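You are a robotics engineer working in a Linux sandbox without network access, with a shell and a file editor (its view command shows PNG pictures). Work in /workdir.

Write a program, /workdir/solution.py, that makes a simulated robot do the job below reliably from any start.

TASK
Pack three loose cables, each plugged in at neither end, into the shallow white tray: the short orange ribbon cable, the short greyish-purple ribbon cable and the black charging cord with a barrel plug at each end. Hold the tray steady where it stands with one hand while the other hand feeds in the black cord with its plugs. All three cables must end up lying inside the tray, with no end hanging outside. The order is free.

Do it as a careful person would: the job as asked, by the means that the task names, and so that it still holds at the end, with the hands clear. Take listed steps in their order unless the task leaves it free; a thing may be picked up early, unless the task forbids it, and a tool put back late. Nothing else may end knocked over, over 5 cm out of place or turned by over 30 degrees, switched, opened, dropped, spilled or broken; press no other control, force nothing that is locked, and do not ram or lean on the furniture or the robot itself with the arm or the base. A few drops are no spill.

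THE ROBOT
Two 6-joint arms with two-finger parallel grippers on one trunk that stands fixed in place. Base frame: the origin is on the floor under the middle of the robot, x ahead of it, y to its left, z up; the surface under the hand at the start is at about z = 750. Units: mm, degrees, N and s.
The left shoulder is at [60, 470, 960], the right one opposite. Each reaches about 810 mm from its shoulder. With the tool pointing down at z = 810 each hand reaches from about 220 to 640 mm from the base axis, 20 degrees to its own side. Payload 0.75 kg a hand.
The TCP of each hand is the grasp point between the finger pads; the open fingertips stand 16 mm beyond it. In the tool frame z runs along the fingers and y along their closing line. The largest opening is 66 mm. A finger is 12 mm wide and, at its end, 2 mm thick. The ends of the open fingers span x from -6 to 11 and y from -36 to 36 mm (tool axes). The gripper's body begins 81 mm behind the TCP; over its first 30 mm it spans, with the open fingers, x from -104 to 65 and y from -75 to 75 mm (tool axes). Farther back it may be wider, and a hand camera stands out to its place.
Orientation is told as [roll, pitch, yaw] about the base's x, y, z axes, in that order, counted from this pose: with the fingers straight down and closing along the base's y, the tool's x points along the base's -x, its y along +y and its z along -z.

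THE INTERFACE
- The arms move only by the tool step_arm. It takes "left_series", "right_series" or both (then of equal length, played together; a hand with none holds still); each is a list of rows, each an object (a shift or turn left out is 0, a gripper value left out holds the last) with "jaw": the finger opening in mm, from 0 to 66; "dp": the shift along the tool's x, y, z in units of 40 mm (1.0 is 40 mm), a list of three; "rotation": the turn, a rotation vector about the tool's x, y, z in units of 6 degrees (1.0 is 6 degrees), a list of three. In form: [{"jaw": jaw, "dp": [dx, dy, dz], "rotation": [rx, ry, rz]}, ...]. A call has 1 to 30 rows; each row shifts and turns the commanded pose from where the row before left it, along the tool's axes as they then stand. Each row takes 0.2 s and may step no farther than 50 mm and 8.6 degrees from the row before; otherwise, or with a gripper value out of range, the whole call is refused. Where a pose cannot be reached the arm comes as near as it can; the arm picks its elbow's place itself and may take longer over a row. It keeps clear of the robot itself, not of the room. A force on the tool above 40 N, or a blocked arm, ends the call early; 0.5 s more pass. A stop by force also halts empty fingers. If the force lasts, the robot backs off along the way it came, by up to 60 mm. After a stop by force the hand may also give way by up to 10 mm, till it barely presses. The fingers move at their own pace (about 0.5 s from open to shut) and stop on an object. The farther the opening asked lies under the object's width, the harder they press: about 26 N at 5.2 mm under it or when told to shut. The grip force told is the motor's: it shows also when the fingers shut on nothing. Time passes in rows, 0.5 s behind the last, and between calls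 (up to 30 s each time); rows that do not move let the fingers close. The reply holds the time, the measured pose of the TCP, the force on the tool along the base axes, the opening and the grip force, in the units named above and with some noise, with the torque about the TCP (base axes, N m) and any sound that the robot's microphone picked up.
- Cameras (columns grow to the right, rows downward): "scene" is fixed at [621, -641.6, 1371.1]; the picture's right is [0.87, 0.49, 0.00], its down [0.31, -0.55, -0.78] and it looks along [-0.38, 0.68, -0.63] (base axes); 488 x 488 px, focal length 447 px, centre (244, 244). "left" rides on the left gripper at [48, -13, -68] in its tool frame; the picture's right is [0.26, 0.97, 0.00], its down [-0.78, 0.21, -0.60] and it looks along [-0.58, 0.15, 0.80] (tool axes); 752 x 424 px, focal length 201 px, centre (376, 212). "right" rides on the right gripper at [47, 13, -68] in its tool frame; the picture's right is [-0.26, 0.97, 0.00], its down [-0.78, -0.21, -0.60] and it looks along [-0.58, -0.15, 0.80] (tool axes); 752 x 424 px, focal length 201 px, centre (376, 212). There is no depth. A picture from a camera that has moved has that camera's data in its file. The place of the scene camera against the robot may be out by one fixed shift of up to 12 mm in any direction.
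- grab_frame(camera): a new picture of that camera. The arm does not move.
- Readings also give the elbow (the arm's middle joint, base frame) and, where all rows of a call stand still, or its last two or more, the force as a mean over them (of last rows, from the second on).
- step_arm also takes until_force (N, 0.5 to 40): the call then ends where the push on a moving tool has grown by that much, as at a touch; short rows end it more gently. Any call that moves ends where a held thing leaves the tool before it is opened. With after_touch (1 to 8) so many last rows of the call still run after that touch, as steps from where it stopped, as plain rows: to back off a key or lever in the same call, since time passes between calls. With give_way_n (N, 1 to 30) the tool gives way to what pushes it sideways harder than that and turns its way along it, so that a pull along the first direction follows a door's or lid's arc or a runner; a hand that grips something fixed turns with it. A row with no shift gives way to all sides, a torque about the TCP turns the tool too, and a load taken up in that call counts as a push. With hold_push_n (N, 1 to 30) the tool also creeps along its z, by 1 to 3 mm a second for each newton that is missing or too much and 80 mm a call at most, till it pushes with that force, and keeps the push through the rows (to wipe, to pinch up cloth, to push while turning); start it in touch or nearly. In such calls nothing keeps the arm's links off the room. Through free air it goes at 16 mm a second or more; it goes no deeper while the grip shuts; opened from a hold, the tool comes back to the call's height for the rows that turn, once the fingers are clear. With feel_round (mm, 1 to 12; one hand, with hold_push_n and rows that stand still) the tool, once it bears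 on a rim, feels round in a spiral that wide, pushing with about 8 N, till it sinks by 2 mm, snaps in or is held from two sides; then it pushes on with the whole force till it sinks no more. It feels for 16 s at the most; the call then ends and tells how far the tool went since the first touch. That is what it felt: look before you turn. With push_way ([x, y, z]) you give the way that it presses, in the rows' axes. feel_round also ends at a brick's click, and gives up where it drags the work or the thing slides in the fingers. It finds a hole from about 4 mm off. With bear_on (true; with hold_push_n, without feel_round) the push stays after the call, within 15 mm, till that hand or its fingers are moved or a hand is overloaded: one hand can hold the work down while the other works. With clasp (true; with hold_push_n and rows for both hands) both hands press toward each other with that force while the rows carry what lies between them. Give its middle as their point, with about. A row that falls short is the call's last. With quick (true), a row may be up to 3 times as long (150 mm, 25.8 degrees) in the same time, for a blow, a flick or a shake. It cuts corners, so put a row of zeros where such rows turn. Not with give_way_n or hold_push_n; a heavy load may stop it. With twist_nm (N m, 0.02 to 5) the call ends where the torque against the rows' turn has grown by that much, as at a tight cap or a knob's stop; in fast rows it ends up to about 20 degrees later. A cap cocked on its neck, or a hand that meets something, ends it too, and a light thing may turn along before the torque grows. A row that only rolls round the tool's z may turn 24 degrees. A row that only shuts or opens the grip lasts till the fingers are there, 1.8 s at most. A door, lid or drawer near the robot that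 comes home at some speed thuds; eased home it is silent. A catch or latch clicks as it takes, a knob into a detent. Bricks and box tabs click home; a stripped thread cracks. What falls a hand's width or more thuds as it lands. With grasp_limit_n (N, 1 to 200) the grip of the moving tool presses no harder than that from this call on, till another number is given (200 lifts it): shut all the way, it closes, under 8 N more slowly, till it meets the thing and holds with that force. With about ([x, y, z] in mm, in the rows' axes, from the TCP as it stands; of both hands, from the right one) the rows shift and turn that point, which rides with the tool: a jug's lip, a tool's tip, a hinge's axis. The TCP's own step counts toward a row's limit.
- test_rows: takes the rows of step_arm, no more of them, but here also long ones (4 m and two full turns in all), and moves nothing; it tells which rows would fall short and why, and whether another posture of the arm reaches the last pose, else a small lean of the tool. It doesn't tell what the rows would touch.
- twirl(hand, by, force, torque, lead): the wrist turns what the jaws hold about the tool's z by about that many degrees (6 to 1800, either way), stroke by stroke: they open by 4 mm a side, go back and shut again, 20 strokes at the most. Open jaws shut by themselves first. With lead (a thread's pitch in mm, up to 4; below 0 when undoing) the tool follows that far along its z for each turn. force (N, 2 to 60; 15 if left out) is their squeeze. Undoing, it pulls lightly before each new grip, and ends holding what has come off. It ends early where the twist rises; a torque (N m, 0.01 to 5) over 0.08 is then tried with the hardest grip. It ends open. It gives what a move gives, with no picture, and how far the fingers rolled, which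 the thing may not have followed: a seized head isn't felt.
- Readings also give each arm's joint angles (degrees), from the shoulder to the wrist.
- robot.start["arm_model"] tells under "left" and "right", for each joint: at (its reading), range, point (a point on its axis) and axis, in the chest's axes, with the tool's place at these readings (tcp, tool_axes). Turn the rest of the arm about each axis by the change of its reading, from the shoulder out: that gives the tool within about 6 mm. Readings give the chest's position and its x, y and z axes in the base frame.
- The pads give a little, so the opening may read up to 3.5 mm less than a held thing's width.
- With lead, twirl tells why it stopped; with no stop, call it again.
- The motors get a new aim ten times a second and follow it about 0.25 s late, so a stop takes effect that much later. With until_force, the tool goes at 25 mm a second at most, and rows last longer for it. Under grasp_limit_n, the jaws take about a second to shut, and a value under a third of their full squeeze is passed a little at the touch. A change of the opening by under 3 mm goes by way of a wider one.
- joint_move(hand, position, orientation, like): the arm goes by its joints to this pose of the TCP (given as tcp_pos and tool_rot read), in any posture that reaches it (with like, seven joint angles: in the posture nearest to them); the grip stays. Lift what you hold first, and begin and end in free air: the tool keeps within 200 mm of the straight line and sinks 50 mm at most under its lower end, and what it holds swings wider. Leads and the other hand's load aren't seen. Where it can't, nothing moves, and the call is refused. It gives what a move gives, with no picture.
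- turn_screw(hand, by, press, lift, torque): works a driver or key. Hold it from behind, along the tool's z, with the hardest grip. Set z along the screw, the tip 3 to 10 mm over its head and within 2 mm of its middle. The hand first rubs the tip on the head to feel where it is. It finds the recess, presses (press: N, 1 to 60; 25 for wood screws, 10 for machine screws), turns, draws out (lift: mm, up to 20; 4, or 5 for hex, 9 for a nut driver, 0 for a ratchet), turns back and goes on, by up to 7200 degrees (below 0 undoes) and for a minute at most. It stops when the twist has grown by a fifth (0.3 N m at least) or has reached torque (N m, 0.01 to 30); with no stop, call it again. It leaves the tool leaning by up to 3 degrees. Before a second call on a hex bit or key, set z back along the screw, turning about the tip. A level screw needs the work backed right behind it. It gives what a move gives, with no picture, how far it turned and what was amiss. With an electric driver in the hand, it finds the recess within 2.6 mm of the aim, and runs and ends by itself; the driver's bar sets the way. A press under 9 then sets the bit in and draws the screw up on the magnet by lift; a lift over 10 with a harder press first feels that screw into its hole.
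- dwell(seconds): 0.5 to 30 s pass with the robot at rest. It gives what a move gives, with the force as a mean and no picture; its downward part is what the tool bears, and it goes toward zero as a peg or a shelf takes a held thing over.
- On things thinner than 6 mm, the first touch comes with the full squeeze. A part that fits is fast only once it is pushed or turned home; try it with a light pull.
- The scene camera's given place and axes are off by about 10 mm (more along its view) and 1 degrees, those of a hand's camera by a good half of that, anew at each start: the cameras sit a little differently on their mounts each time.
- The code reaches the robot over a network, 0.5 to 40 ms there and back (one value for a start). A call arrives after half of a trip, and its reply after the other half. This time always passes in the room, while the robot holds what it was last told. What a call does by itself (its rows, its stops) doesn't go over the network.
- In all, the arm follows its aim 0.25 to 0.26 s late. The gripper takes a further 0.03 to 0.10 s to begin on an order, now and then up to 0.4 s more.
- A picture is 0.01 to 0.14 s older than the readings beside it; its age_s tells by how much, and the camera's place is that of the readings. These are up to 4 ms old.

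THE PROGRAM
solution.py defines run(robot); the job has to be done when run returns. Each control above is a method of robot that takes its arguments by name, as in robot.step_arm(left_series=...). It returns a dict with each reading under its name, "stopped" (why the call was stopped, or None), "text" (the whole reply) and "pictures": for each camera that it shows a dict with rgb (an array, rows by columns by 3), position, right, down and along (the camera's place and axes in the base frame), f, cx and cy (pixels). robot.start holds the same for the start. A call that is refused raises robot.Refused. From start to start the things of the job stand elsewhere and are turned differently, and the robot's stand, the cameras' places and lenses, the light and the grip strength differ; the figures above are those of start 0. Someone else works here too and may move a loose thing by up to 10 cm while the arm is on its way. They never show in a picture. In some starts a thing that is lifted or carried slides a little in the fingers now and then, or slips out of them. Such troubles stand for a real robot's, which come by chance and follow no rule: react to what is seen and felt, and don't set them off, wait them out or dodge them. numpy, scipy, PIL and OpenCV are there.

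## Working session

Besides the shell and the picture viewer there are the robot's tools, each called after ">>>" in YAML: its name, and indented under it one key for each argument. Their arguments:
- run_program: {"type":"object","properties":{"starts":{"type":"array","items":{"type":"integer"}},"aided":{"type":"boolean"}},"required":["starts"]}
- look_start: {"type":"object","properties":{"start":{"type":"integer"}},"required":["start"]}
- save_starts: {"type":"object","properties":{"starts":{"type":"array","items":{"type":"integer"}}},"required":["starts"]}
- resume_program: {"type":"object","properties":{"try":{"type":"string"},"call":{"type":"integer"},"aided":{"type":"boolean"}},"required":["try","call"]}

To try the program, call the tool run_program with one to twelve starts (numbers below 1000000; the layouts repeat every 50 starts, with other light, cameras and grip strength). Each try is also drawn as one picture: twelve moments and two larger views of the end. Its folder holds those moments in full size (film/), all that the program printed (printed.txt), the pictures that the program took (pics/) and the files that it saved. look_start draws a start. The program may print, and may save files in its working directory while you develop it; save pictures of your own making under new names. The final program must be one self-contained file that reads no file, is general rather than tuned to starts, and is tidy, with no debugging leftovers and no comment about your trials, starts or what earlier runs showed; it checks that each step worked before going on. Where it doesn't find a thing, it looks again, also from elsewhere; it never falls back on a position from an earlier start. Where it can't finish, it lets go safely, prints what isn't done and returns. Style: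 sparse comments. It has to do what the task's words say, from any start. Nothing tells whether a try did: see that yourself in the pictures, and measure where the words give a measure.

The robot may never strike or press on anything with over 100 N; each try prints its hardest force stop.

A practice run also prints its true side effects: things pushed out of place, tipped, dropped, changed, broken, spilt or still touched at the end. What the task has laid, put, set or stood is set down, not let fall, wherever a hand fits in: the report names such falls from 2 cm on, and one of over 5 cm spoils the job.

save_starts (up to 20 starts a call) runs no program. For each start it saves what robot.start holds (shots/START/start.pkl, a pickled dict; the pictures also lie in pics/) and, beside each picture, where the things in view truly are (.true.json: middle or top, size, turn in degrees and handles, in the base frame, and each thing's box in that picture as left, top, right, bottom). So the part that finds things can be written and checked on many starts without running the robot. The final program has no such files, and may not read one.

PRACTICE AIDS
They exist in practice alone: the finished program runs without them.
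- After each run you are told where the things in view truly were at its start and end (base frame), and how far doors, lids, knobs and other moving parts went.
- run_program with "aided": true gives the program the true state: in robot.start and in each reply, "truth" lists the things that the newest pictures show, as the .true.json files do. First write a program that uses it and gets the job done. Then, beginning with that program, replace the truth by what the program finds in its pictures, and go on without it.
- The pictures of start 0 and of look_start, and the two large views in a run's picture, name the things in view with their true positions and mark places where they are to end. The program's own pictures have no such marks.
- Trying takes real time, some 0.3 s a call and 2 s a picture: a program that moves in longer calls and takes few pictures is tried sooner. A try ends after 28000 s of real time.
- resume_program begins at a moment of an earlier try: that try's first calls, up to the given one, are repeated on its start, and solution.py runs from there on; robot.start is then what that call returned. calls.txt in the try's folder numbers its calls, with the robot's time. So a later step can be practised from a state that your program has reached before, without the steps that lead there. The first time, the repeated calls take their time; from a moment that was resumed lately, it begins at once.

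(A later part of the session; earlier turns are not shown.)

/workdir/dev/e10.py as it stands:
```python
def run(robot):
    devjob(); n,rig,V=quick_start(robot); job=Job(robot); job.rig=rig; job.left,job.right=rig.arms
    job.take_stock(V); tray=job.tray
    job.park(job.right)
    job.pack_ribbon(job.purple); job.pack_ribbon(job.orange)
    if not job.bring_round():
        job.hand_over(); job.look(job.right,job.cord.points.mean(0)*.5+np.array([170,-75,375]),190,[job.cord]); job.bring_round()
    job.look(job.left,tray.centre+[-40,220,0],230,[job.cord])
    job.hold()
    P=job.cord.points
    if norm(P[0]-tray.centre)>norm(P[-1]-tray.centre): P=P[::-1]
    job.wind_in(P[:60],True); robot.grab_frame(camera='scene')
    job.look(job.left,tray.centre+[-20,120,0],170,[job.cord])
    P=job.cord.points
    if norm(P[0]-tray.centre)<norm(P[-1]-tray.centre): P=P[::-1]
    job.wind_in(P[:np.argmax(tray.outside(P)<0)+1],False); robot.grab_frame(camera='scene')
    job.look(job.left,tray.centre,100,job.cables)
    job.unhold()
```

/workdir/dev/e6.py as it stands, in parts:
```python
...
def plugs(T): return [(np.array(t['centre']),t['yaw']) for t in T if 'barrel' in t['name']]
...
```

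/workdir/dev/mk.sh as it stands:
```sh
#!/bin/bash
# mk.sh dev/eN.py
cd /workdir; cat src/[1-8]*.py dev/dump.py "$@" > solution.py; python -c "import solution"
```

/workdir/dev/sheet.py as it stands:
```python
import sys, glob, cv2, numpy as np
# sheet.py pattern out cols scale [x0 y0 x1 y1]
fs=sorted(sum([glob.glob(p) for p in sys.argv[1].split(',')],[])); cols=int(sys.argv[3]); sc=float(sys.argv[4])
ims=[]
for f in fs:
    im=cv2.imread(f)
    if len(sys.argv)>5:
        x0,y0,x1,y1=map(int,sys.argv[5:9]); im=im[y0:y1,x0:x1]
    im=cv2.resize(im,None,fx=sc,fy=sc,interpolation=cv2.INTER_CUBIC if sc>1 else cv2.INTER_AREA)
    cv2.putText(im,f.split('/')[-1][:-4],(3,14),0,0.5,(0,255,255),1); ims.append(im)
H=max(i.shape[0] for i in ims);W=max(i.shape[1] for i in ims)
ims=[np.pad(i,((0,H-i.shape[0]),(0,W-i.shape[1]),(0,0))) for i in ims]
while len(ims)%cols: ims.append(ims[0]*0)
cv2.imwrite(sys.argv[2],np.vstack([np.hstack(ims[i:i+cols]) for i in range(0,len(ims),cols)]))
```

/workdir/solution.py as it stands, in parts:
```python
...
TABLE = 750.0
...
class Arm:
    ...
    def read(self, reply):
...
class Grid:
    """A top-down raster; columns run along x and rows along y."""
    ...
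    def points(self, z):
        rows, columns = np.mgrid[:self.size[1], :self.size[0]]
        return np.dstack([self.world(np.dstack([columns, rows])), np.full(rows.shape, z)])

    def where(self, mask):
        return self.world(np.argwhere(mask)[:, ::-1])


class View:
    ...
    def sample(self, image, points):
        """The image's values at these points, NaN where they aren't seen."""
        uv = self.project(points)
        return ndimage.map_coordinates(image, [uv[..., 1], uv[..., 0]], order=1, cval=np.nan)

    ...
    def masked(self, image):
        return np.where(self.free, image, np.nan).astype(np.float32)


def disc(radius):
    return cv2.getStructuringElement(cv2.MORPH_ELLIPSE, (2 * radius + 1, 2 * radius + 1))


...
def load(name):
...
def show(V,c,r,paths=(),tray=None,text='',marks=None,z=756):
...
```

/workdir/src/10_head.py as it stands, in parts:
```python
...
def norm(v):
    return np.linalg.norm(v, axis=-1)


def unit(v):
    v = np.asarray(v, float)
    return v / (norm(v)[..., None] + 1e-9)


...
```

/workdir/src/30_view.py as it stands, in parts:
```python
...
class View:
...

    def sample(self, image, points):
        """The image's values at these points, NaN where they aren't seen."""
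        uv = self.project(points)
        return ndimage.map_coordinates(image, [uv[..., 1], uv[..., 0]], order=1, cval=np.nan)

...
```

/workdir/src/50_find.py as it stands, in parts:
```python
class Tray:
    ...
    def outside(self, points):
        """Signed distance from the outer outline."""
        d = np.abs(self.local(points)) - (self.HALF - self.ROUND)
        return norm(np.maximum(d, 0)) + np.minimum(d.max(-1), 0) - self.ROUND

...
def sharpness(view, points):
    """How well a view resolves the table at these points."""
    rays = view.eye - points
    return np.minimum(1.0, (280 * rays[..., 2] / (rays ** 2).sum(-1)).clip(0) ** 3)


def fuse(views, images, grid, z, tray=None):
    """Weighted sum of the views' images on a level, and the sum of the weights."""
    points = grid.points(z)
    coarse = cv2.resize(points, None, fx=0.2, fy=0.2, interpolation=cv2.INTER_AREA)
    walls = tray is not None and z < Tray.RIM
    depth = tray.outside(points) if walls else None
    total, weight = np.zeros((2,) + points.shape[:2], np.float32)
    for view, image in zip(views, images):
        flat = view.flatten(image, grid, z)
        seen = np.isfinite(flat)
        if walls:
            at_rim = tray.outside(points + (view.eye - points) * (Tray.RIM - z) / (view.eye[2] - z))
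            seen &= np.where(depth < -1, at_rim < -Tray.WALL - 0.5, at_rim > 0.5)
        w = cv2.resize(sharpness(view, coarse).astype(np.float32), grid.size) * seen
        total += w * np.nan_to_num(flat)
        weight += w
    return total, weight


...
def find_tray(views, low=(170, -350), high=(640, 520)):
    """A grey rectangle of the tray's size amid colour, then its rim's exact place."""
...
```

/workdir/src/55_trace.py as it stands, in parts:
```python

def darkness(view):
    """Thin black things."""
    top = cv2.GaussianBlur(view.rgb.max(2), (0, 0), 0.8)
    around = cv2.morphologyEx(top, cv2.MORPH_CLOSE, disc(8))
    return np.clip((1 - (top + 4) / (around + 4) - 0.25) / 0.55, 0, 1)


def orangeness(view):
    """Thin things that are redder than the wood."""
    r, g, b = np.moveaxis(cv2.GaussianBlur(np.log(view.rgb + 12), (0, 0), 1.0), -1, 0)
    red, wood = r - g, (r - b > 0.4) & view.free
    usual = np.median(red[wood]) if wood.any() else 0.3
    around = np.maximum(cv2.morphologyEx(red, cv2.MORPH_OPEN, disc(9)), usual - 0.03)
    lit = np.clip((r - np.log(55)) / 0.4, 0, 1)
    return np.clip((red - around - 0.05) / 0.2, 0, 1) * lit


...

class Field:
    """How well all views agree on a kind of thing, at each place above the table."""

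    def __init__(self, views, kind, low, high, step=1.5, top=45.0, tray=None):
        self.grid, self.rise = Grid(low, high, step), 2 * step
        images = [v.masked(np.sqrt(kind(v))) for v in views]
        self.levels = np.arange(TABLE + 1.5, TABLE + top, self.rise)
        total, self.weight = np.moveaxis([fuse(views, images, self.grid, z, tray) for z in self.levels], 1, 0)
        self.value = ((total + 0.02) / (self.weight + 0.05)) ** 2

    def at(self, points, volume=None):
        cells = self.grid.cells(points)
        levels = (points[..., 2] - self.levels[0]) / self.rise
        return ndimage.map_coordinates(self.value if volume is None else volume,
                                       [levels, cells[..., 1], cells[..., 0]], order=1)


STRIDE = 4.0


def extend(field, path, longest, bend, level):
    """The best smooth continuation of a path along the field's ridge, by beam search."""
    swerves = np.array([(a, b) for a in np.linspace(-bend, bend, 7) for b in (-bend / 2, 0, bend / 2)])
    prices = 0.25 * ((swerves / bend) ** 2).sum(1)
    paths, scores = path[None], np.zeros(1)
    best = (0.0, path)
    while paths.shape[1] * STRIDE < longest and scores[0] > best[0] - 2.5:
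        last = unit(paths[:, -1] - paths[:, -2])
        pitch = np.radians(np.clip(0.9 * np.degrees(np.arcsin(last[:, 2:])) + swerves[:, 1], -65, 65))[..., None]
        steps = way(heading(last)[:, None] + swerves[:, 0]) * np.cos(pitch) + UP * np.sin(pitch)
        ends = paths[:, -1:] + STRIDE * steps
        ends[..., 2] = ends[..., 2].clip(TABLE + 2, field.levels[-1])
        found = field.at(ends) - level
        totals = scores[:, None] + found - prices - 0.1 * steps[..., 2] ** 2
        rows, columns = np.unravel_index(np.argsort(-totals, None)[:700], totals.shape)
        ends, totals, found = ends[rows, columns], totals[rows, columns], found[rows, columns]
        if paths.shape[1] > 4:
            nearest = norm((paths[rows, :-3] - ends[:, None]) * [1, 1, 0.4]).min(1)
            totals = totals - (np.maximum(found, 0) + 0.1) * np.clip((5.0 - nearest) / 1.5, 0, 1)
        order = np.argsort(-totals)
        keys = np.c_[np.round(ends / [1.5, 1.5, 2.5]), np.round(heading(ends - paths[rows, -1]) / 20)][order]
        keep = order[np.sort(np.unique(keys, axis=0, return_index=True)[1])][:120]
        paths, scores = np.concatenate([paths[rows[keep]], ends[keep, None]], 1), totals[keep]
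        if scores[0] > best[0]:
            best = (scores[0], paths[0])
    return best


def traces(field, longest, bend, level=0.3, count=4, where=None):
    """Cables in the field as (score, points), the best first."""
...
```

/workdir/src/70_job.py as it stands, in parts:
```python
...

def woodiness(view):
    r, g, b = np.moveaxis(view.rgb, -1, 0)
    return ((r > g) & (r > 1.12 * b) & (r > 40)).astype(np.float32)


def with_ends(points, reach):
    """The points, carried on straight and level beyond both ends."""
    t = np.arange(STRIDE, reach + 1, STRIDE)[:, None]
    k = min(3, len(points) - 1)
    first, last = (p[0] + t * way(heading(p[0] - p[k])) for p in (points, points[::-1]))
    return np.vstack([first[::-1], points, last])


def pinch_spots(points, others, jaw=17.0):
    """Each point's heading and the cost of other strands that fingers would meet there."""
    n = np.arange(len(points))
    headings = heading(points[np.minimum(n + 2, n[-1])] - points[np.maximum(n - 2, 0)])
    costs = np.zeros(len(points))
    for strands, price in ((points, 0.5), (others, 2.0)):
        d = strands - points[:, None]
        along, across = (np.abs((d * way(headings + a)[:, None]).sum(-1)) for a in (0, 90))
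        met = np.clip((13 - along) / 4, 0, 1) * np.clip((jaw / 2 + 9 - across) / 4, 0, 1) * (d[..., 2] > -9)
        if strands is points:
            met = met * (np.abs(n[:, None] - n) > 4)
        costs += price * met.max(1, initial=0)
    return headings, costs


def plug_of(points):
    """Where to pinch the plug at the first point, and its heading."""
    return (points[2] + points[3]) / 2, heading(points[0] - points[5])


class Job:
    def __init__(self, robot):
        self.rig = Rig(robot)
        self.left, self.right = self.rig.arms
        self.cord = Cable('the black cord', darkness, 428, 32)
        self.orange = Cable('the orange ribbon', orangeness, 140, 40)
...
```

View /workdir/v/s.png

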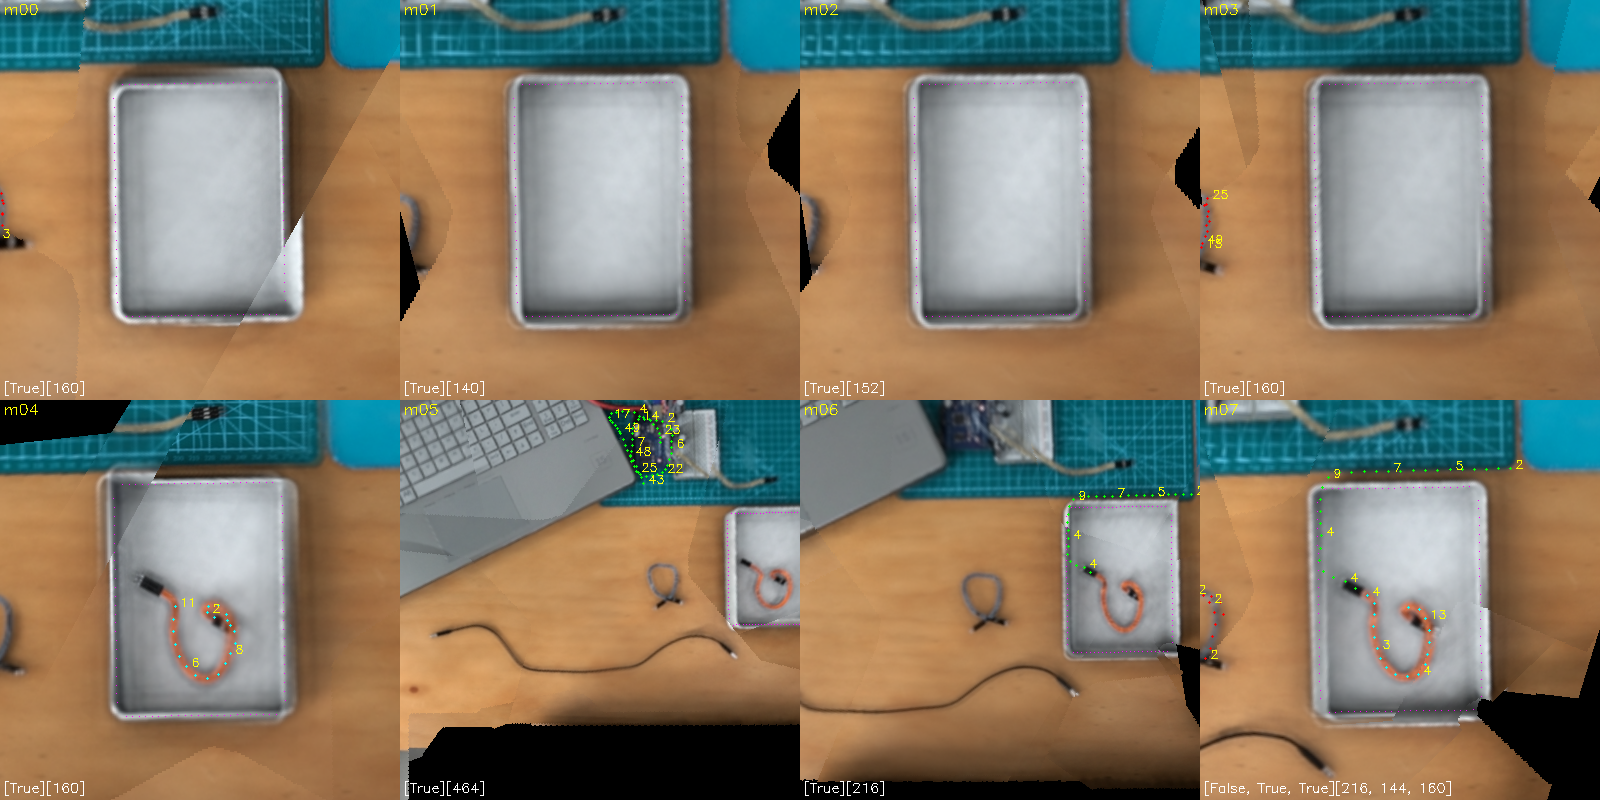

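```bash
cd /workdir
python - <<'E'
import re
s=open('src/55_trace.py').read()
old=s[s.index('class Field:'):s.index('    def at(self, points')]
new='''def woodiness(view):
    r, g, b = np.moveaxis(view.rgb, -1, 0)
    return ((r > g) & (r > 1.12 * b) & (r > 40)).astype(np.float32)


def matness(view):
    r, g, b = np.moveaxis(view.rgb, -1, 0)
    return ((g > 1.5 * r) & (g > 50)).astype(np.float32)


def plain_ground(views, kind, grid, tray):
    """Where the table shows nothing but this kind of ground, the tray and thin things."""
    total, weight = fuse(views, [v.masked(kind(v)) for v in views], grid, TABLE, tray)
    plain = total > 0.6 * weight + 1e-4
    if kind is woodiness:
        plain |= tray.outside(grid.points(0)) < 5
    return cv2.erode(cv2.dilate(plain.astype(np.uint8), disc(int(15 / grid.step))), disc(int(21 / grid.step))) > 0


class Field:
    """How well all views agree on a kind of thing, at each place above plain ground."""
    UNSEEN = 0.15

    def __init__(self, views, kind, low, high, tray, step=1.5, top=54.0):
        self.grid, self.rise = Grid(low, high, step), 2 * step
        images = [v.masked(np.sqrt(kind(v))) for v in views]
        self.levels = np.arange(TABLE + 1.5, TABLE + top, self.rise)
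        total, self.weight, squares = np.moveaxis([fuse(views, images, self.grid, z, tray, True)
                                                   for z in self.levels], 1, 0)
        value = ((total + 0.05 * self.UNSEEN ** 0.5) / (self.weight + 0.05)) ** 2
        witnesses = self.weight ** 2 / (squares + 1e-9)
        value = np.minimum(value, 0.32 + 1.5 * (witnesses - 1).clip(0))
        plain = plain_ground(views, woodiness, self.grid, tray) | plain_ground(views, matness, self.grid, tray)
        self.depth = tray.outside(self.grid.points(0))
        wall = (np.abs(self.depth + Tray.WALL / 2) < 2.5) & (self.levels < Tray.RIM)[:, None, None]
        self.value = np.where(plain & ~wall, value, np.minimum(value, self.UNSEEN))

'''
s=s.replace(old,new)
s=s.replace("found = field.at(ends) - level\n","found = field.at(ends) - level - 0.0015 * (ends[..., 2] - TABLE)\n")
open('src/55_trace.py','w').write(s)
s=open('src/50_find.py').read()
s=s.replace('def fuse(views, images, grid, z, tray=None):','def fuse(views, images, grid, z, tray=None, squared=False):')
s=s.replace("total, weight = np.zeros((2,) + points.shape[:2], np.float32)","total, weight, squares = np.zeros((3,) + points.shape[:2], np.float32)")
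s=s.replace("        weight += w\n    return total, weight","        weight += w\n        squares += w * w\n    return (total, weight, squares) if squared else (total, weight)")
open('src/50_find.py','w').write(s)
s=open('src/70_job.py').read()
i=s.index('def woodiness'); j=s.index('def with_ends')
s=s[:i]+s[j:]
open('src/70_job.py','w').write(s)
E
dev/mk.sh dev/e10.py
cat > dev/t_v.py <<'E'
exec(open("solution.py").read())
import sys,glob
os.makedirs('v/t',exist_ok=True)
files=sum([sorted(glob.glob(os.path.abspath(g))) for g in sys.argv[1].split(',')],[])
for f in glob.glob('v/t/*'): os.remove(f)
os.chdir('v/t')
for f in files:
    rig,V,D=load(f)
    if 'c' in D:
        c,r=D['c'],D['r']; tray=Tray(*D['tray']); lo,hi=c[:2]-r-100,c[:2]+r+100; st=1.5
    else:
        V=V[:16]; tray=find_tray(V); c,r=np.array([400,30,0]),450; lo,hi=(180,-540),(660,580); st=2.0
    P=[];txt=''
    t=time.time()
    for kind,L,b in ((darkness,428,32),(orangeness,140,40),(purpleness,140,40)):
        F=Field(V,kind,lo,hi,tray,st,36 if st>1.5 else 54)
        T=traces(F,1.12*L,b,0.24)
        P.append(T[0][1] if T else None)
        txt+=' '+'/'.join('%d:%.2f'%(len(p)*4,F.at(p).mean()) for s,p in T[:2])+' |'
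    print(f[-24:],txt,'%.1f'%(time.time()-t))
    show(V,c,r+60,P,tray,txt)
E
python dev/t_v.py 'runs/012_start0/v0[04567].pkl,runs/012_start28/v0[014567].pkl,cal/15.pkl'; python dev/sheet.py 'v/t/m*.png' v/s.png 4 1.0
```

```text
/runs/012_start0/v00.pkl  76:0.50/12:0.91 | 160:0.72/160:0.68 | 12:0.43/8:0.46 | 5.8
/runs/012_start0/v04.pkl  12:0.96/16:0.65 | 136:0.55/124:0.49 | 12:0.35 | 4.9
/runs/012_start0/v05.pkl  428:0.38/428:0.34 | 32:0.61 | 8:0.45/16:0.28 | 10.7
/runs/012_start0/v06.pkl  432:0.33/72:0.41 | 160:0.49/120:0.49 | 128:0.90/156:0.75 | 14.0
/runs/012_start0/v07.pkl  480:0.36/16:0.78 | 92:0.60/152:0.42 | 160:0.75/160:0.75 | 9.9
runs/012_start28/v00.pkl  104:0.38/44:0.57 |  | 160:0.72/160:0.72 | 5.3
runs/012_start28/v01.pkl  104:0.41/16:0.60 |  |  | 4.3
runs/012_start28/v04.pkl  36:0.46/12:0.84 | 160:0.51/8:0.29 | 160:0.63/160:0.60 | 5.5
runs/012_start28/v05.pkl  432:0.32/36:0.55 | 156:0.57/72:0.45 | 148:0.79/12:0.32 | 13.8
runs/012_start28/v06.pkl  100:0.36/36:0.55 | 140:0.47/160:0.42 | 160:0.79/160:0.75 | 10.1
runs/012_start28/v07.pkl  172:0.46/12:0.86 | 144:0.57/44:0.58 | 160:0.71/160:0.70 | 6.0
/workdir/cal/15.pkl  432:0.67/64:0.38 | 136:0.75/60:0.38 | 148:0.87/8:0.63 | 20.5
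```

View /workdir/v/s.png

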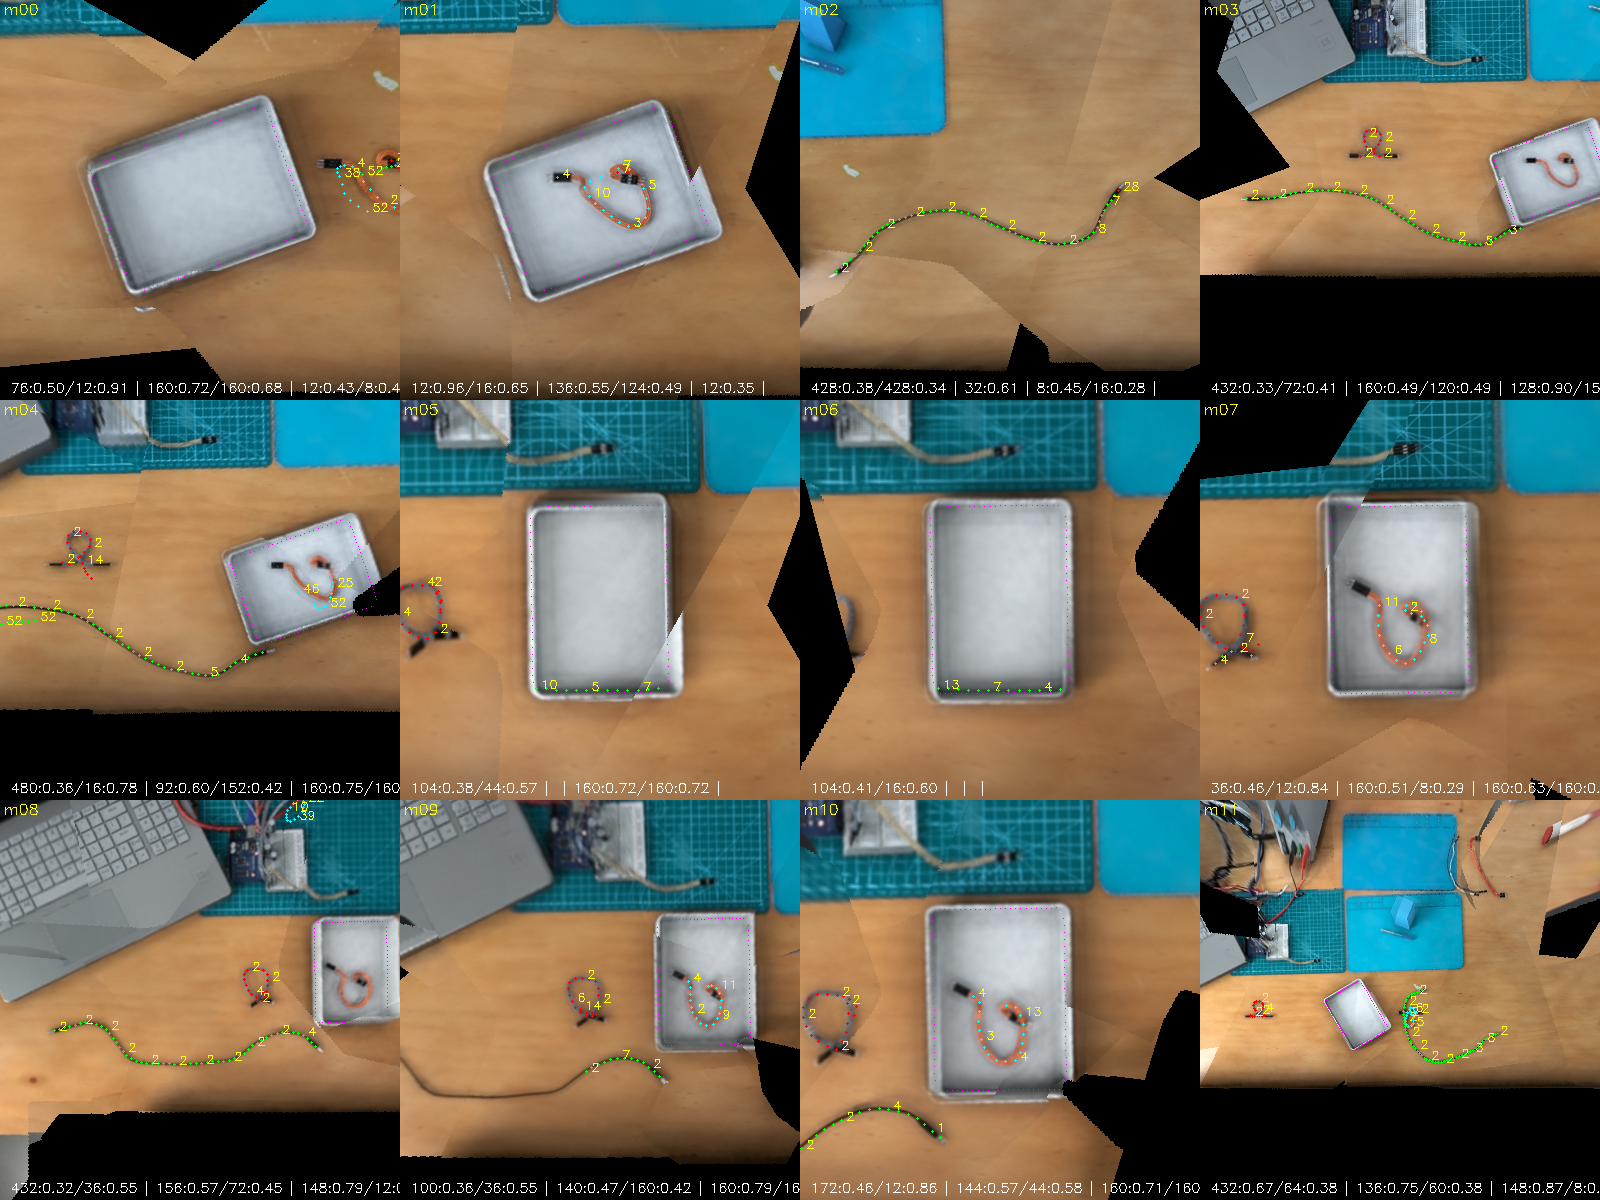

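```bash
cd /workdir; cat > dev/t_c.py <<'E'
exec(open("solution.py").read())
import glob
for n in (0,1,2,5,7,15,16,19,28):
    rig,V,D=load(f'cal/{n}.pkl'); V=V[:16]; tray=find_tray(V)
    F=Field(V,darkness,(180,-540),(560,200),tray,2.0,15)
    P=traces(F,480,32,0.24,count=2)[0][1][10:-10]
    out={}
    for v in V:
        top=cv2.GaussianBlur(v.rgb.max(2),(0,0),0.5)
        c=1-(top+4)/(cv2.morphologyEx(top,cv2.MORPH_CLOSE,disc(4))+4)
        c=v.masked(cv2.dilate(c,disc(1)))
        s=v.sample(c,P); d=((P-v.eye)@v.axes)[:,2]
        for a,b in zip(s,d):
            if np.isfinite(a): out.setdefault((v.arm.hand[0],int(b//50)),[]).append(a)
    print(n,' '.join('%s%d:%.2f'%(k[0],k[1]*50+25,np.median(x)) for k,x in sorted(out.items()) if len(x)>10))
E
python dev/t_c.py
```

```text
0 l325:0.54 r125:0.66 r175:0.76 r225:0.69 r275:0.64 r325:0.52
1 l125:0.81 l175:0.79 l225:0.72 l275:0.69 r125:0.74 r175:0.77 r225:0.79 r275:0.61
2 l275:0.62 r125:0.72 r175:0.67 r225:0.58 r275:0.45 r325:0.38
5 l125:0.66 l175:0.74 l275:0.61 r175:0.75 r225:0.70 r275:0.59 r325:0.51
7 l225:0.78 l275:0.85 l325:0.66 r125:0.79 r175:0.83 r225:0.81 r275:0.77 r325:0.73
15 l125:0.71 l175:0.70 l225:0.65 l275:0.45 r125:0.82 r175:0.84 r225:0.86 r275:0.85
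16 l125:0.73 l175:0.76 l225:0.78 l275:0.71 r125:0.77 r175:0.73 r225:0.68 r275:0.54
19 l125:0.71 l175:0.73 l225:0.71 l275:0.42 r125:0.76 r175:0.79 r225:0.79 r275:0.75
28 l125:0.76 l175:0.62 l225:0.61 l275:0.56 l325:0.38 r125:0.82 r175:0.83 r225:0.78 r275:0.77
```

```bash
cd /workdir; grep -n "" runs/012_start0/moves.txt | tail -32 | cut -c1-200 | grep ":r"; echo; grep -n "" runs/012_start28/moves.txt | tail -60 | cut -c1-200 | grep ":r"
```

```text
103:r 21 goal [303.8  42.6 811.9] err [ 0.7 -1.5 -1.8] qerr [-0.1  0.   0.1 -0.5 -0.2  0.2] push [ 0.2  0.7 -0.6  0.  -0.5 -0. ] F [ -9.1 -11.2   5.6] w 22.2 
104:r 6 goal [296.1  64.4 783.6] err [0.8 1.1 0.5] qerr [ 0.1  0.  -0.5 -1.  -0.2  1. ] push [ 0.2  0.7 -0.6  0.2 -0.4 -0.1] F [ -9.  -12.8   6.1] w 22.2 
105:r 6 goal [296.1  64.4 767.6] err [1.4 2.2 2.3] qerr [ 0.1 -0.1 -0.2  0.3 -0.3 -0.2] push [ 0.2  0.6 -0.4  0.5 -0.3 -0.5] F [-1.9 -4.3  4.6] w 22.2 
106:r 3 goal [296.1  64.4 767.6] err [1.5 2.4 1.8] qerr [ 0.1 -0.  -0.3  0.3 -0.3 -0.2] push [ 0.2  0.6 -0.4  0.5 -0.3 -0.5] F [-7.8 -8.2  7.1] w 2.1 
107:r 3 goal [296.1  64.4 766.1] err [1.6 2.9 3.3] qerr [ 0.1 -0.1 -0.3  0.5 -0.2 -0.1] push [ 0.2  0.6 -0.4  0.5 -0.3 -0.5] F [-4.8 -7.1  7.1] w 2.1 

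61:r 3 goal [ 340. -280.  930.] err [-0.5 -0.6  6.1] qerr [-0.6 -1.5  0.6  1.  -0.5 -0.9] push [-0.1 -1.   0.6  0.  -0.3 -0.1] F [6.4 2.7 5.3] w 66.1 
82:r 21 goal [302.9 218.4 818.5] err [1.  1.6 7.7] qerr [-0.  -0.5 -0.3  1.1  0.2 -1.6] push [ 0.2  0.  -0.4 -0.2 -0.3  0.2] F [ -2.7 -14.9  10.3] w 0.2 
83:r 6 goal [314.7 239.6 790.8] err [1.3 0.7 5.6] qerr [ 0.  -0.4 -0.2  0.   0.4 -0.6] push [-0.1  0.1 -0.3  0.   0.2 -0.1] F [ -1.5 -18.9  11. ] w 0.2 
84:r 2 goal [314.7 239.6 790.8] err [ 0.3 -0.8 -3.8] qerr [ 0.   0.4 -0.3  0.7  0.4 -0.9] push [-0.1  0.2  0.2  0.  -0.1 -0.1] F [ -1.4 -19.6  11.4] w 0.2 
85:r 2 goal [314.7 239.6 790.8] err [-1.4  0.7 -3.3] qerr [-0.   0.4 -0.2  0.5 -0.5 -1. ] push [-0.1 -1.3  0.5  0.  -0.3 -0.1] F [  1.2  14.2 -11.5] w 0.2 
86:r 2 goal [314.7 239.6 790.8] err [-0.1 -1.1 -3.7] qerr [ 0.   0.3 -0.1  1.   0.3 -1.3] push [-0.1 -2.   0.5  0.  -0.1 -0.1] F [  1.5  20.5 -14. ] w 0.2 
87:r 6 goal [314.7 239.6 774.8] err [0.3 2.  4.9] qerr [-0.  -0.1 -0.6  1.9  0.2 -2.1] push [-0.1  0.3 -0.2 -0.6 -0.4  0.8] F [ -1.6 -17.4  12.2] w 0.2 
88:r 4 goal [314.7 239.6 770.8] err [0.9 1.5 6.2] qerr [-0.  -0.4 -0.2  0.9  0.1 -1.1] push [-0.1  0.3 -0.2 -0.6 -0.4  0.8] F [ -1.1 -10.3  10.2] w 0.2 
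117:r 3 goal [314.7 239.6 770.8] err [2.  2.6 5.2] qerr [-0.2  0.1 -0.8  0.9 -0.2 -1.3] push [-0.1  0.3 -0.2 -0.6 -0.4  0.8] F [ 0.4 -1.6  4.6] w 17.5 
118:r 5 goal [314.7 239.6 790.8] err [ 2.  -0.4  2.7] qerr [-0.1 -0.3  0.  -0.   0.2 -0.1] push [-0.1 -2.4  0.6  0.   0.1  0. ] F [  1.9  18.5 -15.6] w 17.9 
119:r 6 goal [298.2 209.9 832. ] err [-2.3 -1.6  0.7] qerr [ 0.1 -0.6  1.1 -2.8 -0.4  2.7] push [ 0.2 -2.1  0.8 -0.6 -0.4  0.8] F [  4.4  17.3 -13.9] w 17.9 
```

```bash
cd /workdir; python - <<'E'
s=open('src/55_trace.py').read()
i=s.index('def darkness'); j=s.index('def orangeness')
s=s[:i]+'''def darkness(view):
    """Black lines, allowing for how they fade with distance, and black plugs."""
    top = cv2.GaussianBlur(view.rgb.max(2), (0, 0), 0.6) + 4
    line, blob = (1 - top / cv2.morphologyEx(top, cv2.MORPH_CLOSE, disc(r)) for r in (3, 8))
    expected = np.clip(140 * view.nearness(), 0.38, 0.66)
    return np.maximum((line / expected - 0.35) / 0.55, (blob - 0.58) / 0.18).clip(0, 1)


'''+s[j:]
s=s.replace('''        self.depth = tray.outside(self.grid.points(0))
''','''        self.depth = tray.outside(self.grid.points(0))
        eyes = np.array([v.eye for v in views])
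        self.eyes, self.shares = eyes, lambda p: np.array([sharpness(v, p) for v in views]) + 1e-6
''')
s=s.replace('''STRIDE = 4.0
''','''STRIDE = 4.0
''')
s=s.replace('''            nearest = norm((paths[rows, :-3] - ends[:, None]) * [1, 1, 0.4]).min(1)
''','''            apart = paths[rows, :-3] - ends[:, None]
            shares = field.shares(paths[0, -1])
            sight = unit(shares @ field.eyes / shares.sum() - paths[0, -1])
            nearest = norm(apart - 0.93 * (apart @ sight)[..., None] * sight).min(1)
''')
open('src/55_trace.py','w').write(s)
s=open('src/30_view.py').read()
s=s.replace('''    def sample(self, image, points):''','''    def nearness(self):
        """For each pixel, one over the table's distance along the camera's axis."""
        rows, columns = np.indices(self.rgb.shape[:2], np.float32)
        a, b, c = self.axes[2] @ np.linalg.inv(self.K) / (TABLE - self.eye[2])
        return (a * columns + b * rows + c).astype(np.float32)

    def sample(self, image, points):''')
open('src/30_view.py','w').write(s)
E
dev/mk.sh dev/e10.py; python dev/t_v.py 'runs/012_start0/v0[04567].pkl,runs/012_start28/v0[014567].pkl,cal/2.pkl'; python dev/sheet.py 'v/t/m*.png' v/s.png 4 1.0
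```

```text
/runs/012_start0/v00.pkl  12:0.90/16:0.59 | 160:0.78/160:0.62 | 12:0.43/8:0.46 | 5.6
/runs/012_start0/v04.pkl  12:0.96/132:0.30 | 136:0.55/120:0.47 | 12:0.35 | 4.1
/runs/012_start0/v05.pkl  444:0.74/480:0.66 | 32:0.61 | 8:0.45/16:0.28 | 9.2
/runs/012_start0/v06.pkl  436:0.68/72:0.51 | 160:0.49/124:0.49 | 128:0.89/156:0.75 | 11.6
/runs/012_start0/v07.pkl  480:0.73/480:0.63 | 152:0.48/160:0.41 | 160:0.74/156:0.74 | 7.7
runs/012_start28/v00.pkl  44:0.57/60:0.45 |  | 156:0.73/160:0.70 | 5.1
runs/012_start28/v01.pkl  16:0.62/96:0.26 |  |  | 3.3
runs/012_start28/v04.pkl  36:0.41/12:0.72 | 160:0.51/8:0.29 | 160:0.60/160:0.59 | 4.5
runs/012_start28/v05.pkl  432:0.63/120:0.45 | 80:0.62/68:0.42 | 144:0.78/12:0.32 | 10.7
runs/012_start28/v06.pkl  384:0.59/36:0.66 | 140:0.47/160:0.42 | 136:0.84/160:0.75 | 10.0
runs/012_start28/v07.pkl  176:0.64/12:0.70 | 144:0.57/44:0.56 | 160:0.70/160:0.70 | 5.8
/workdir/cal/2.pkl  444:0.52/72:0.41 | 144:0.70/24:0.50 | 88:0.66/48:0.79 | 20.3
```

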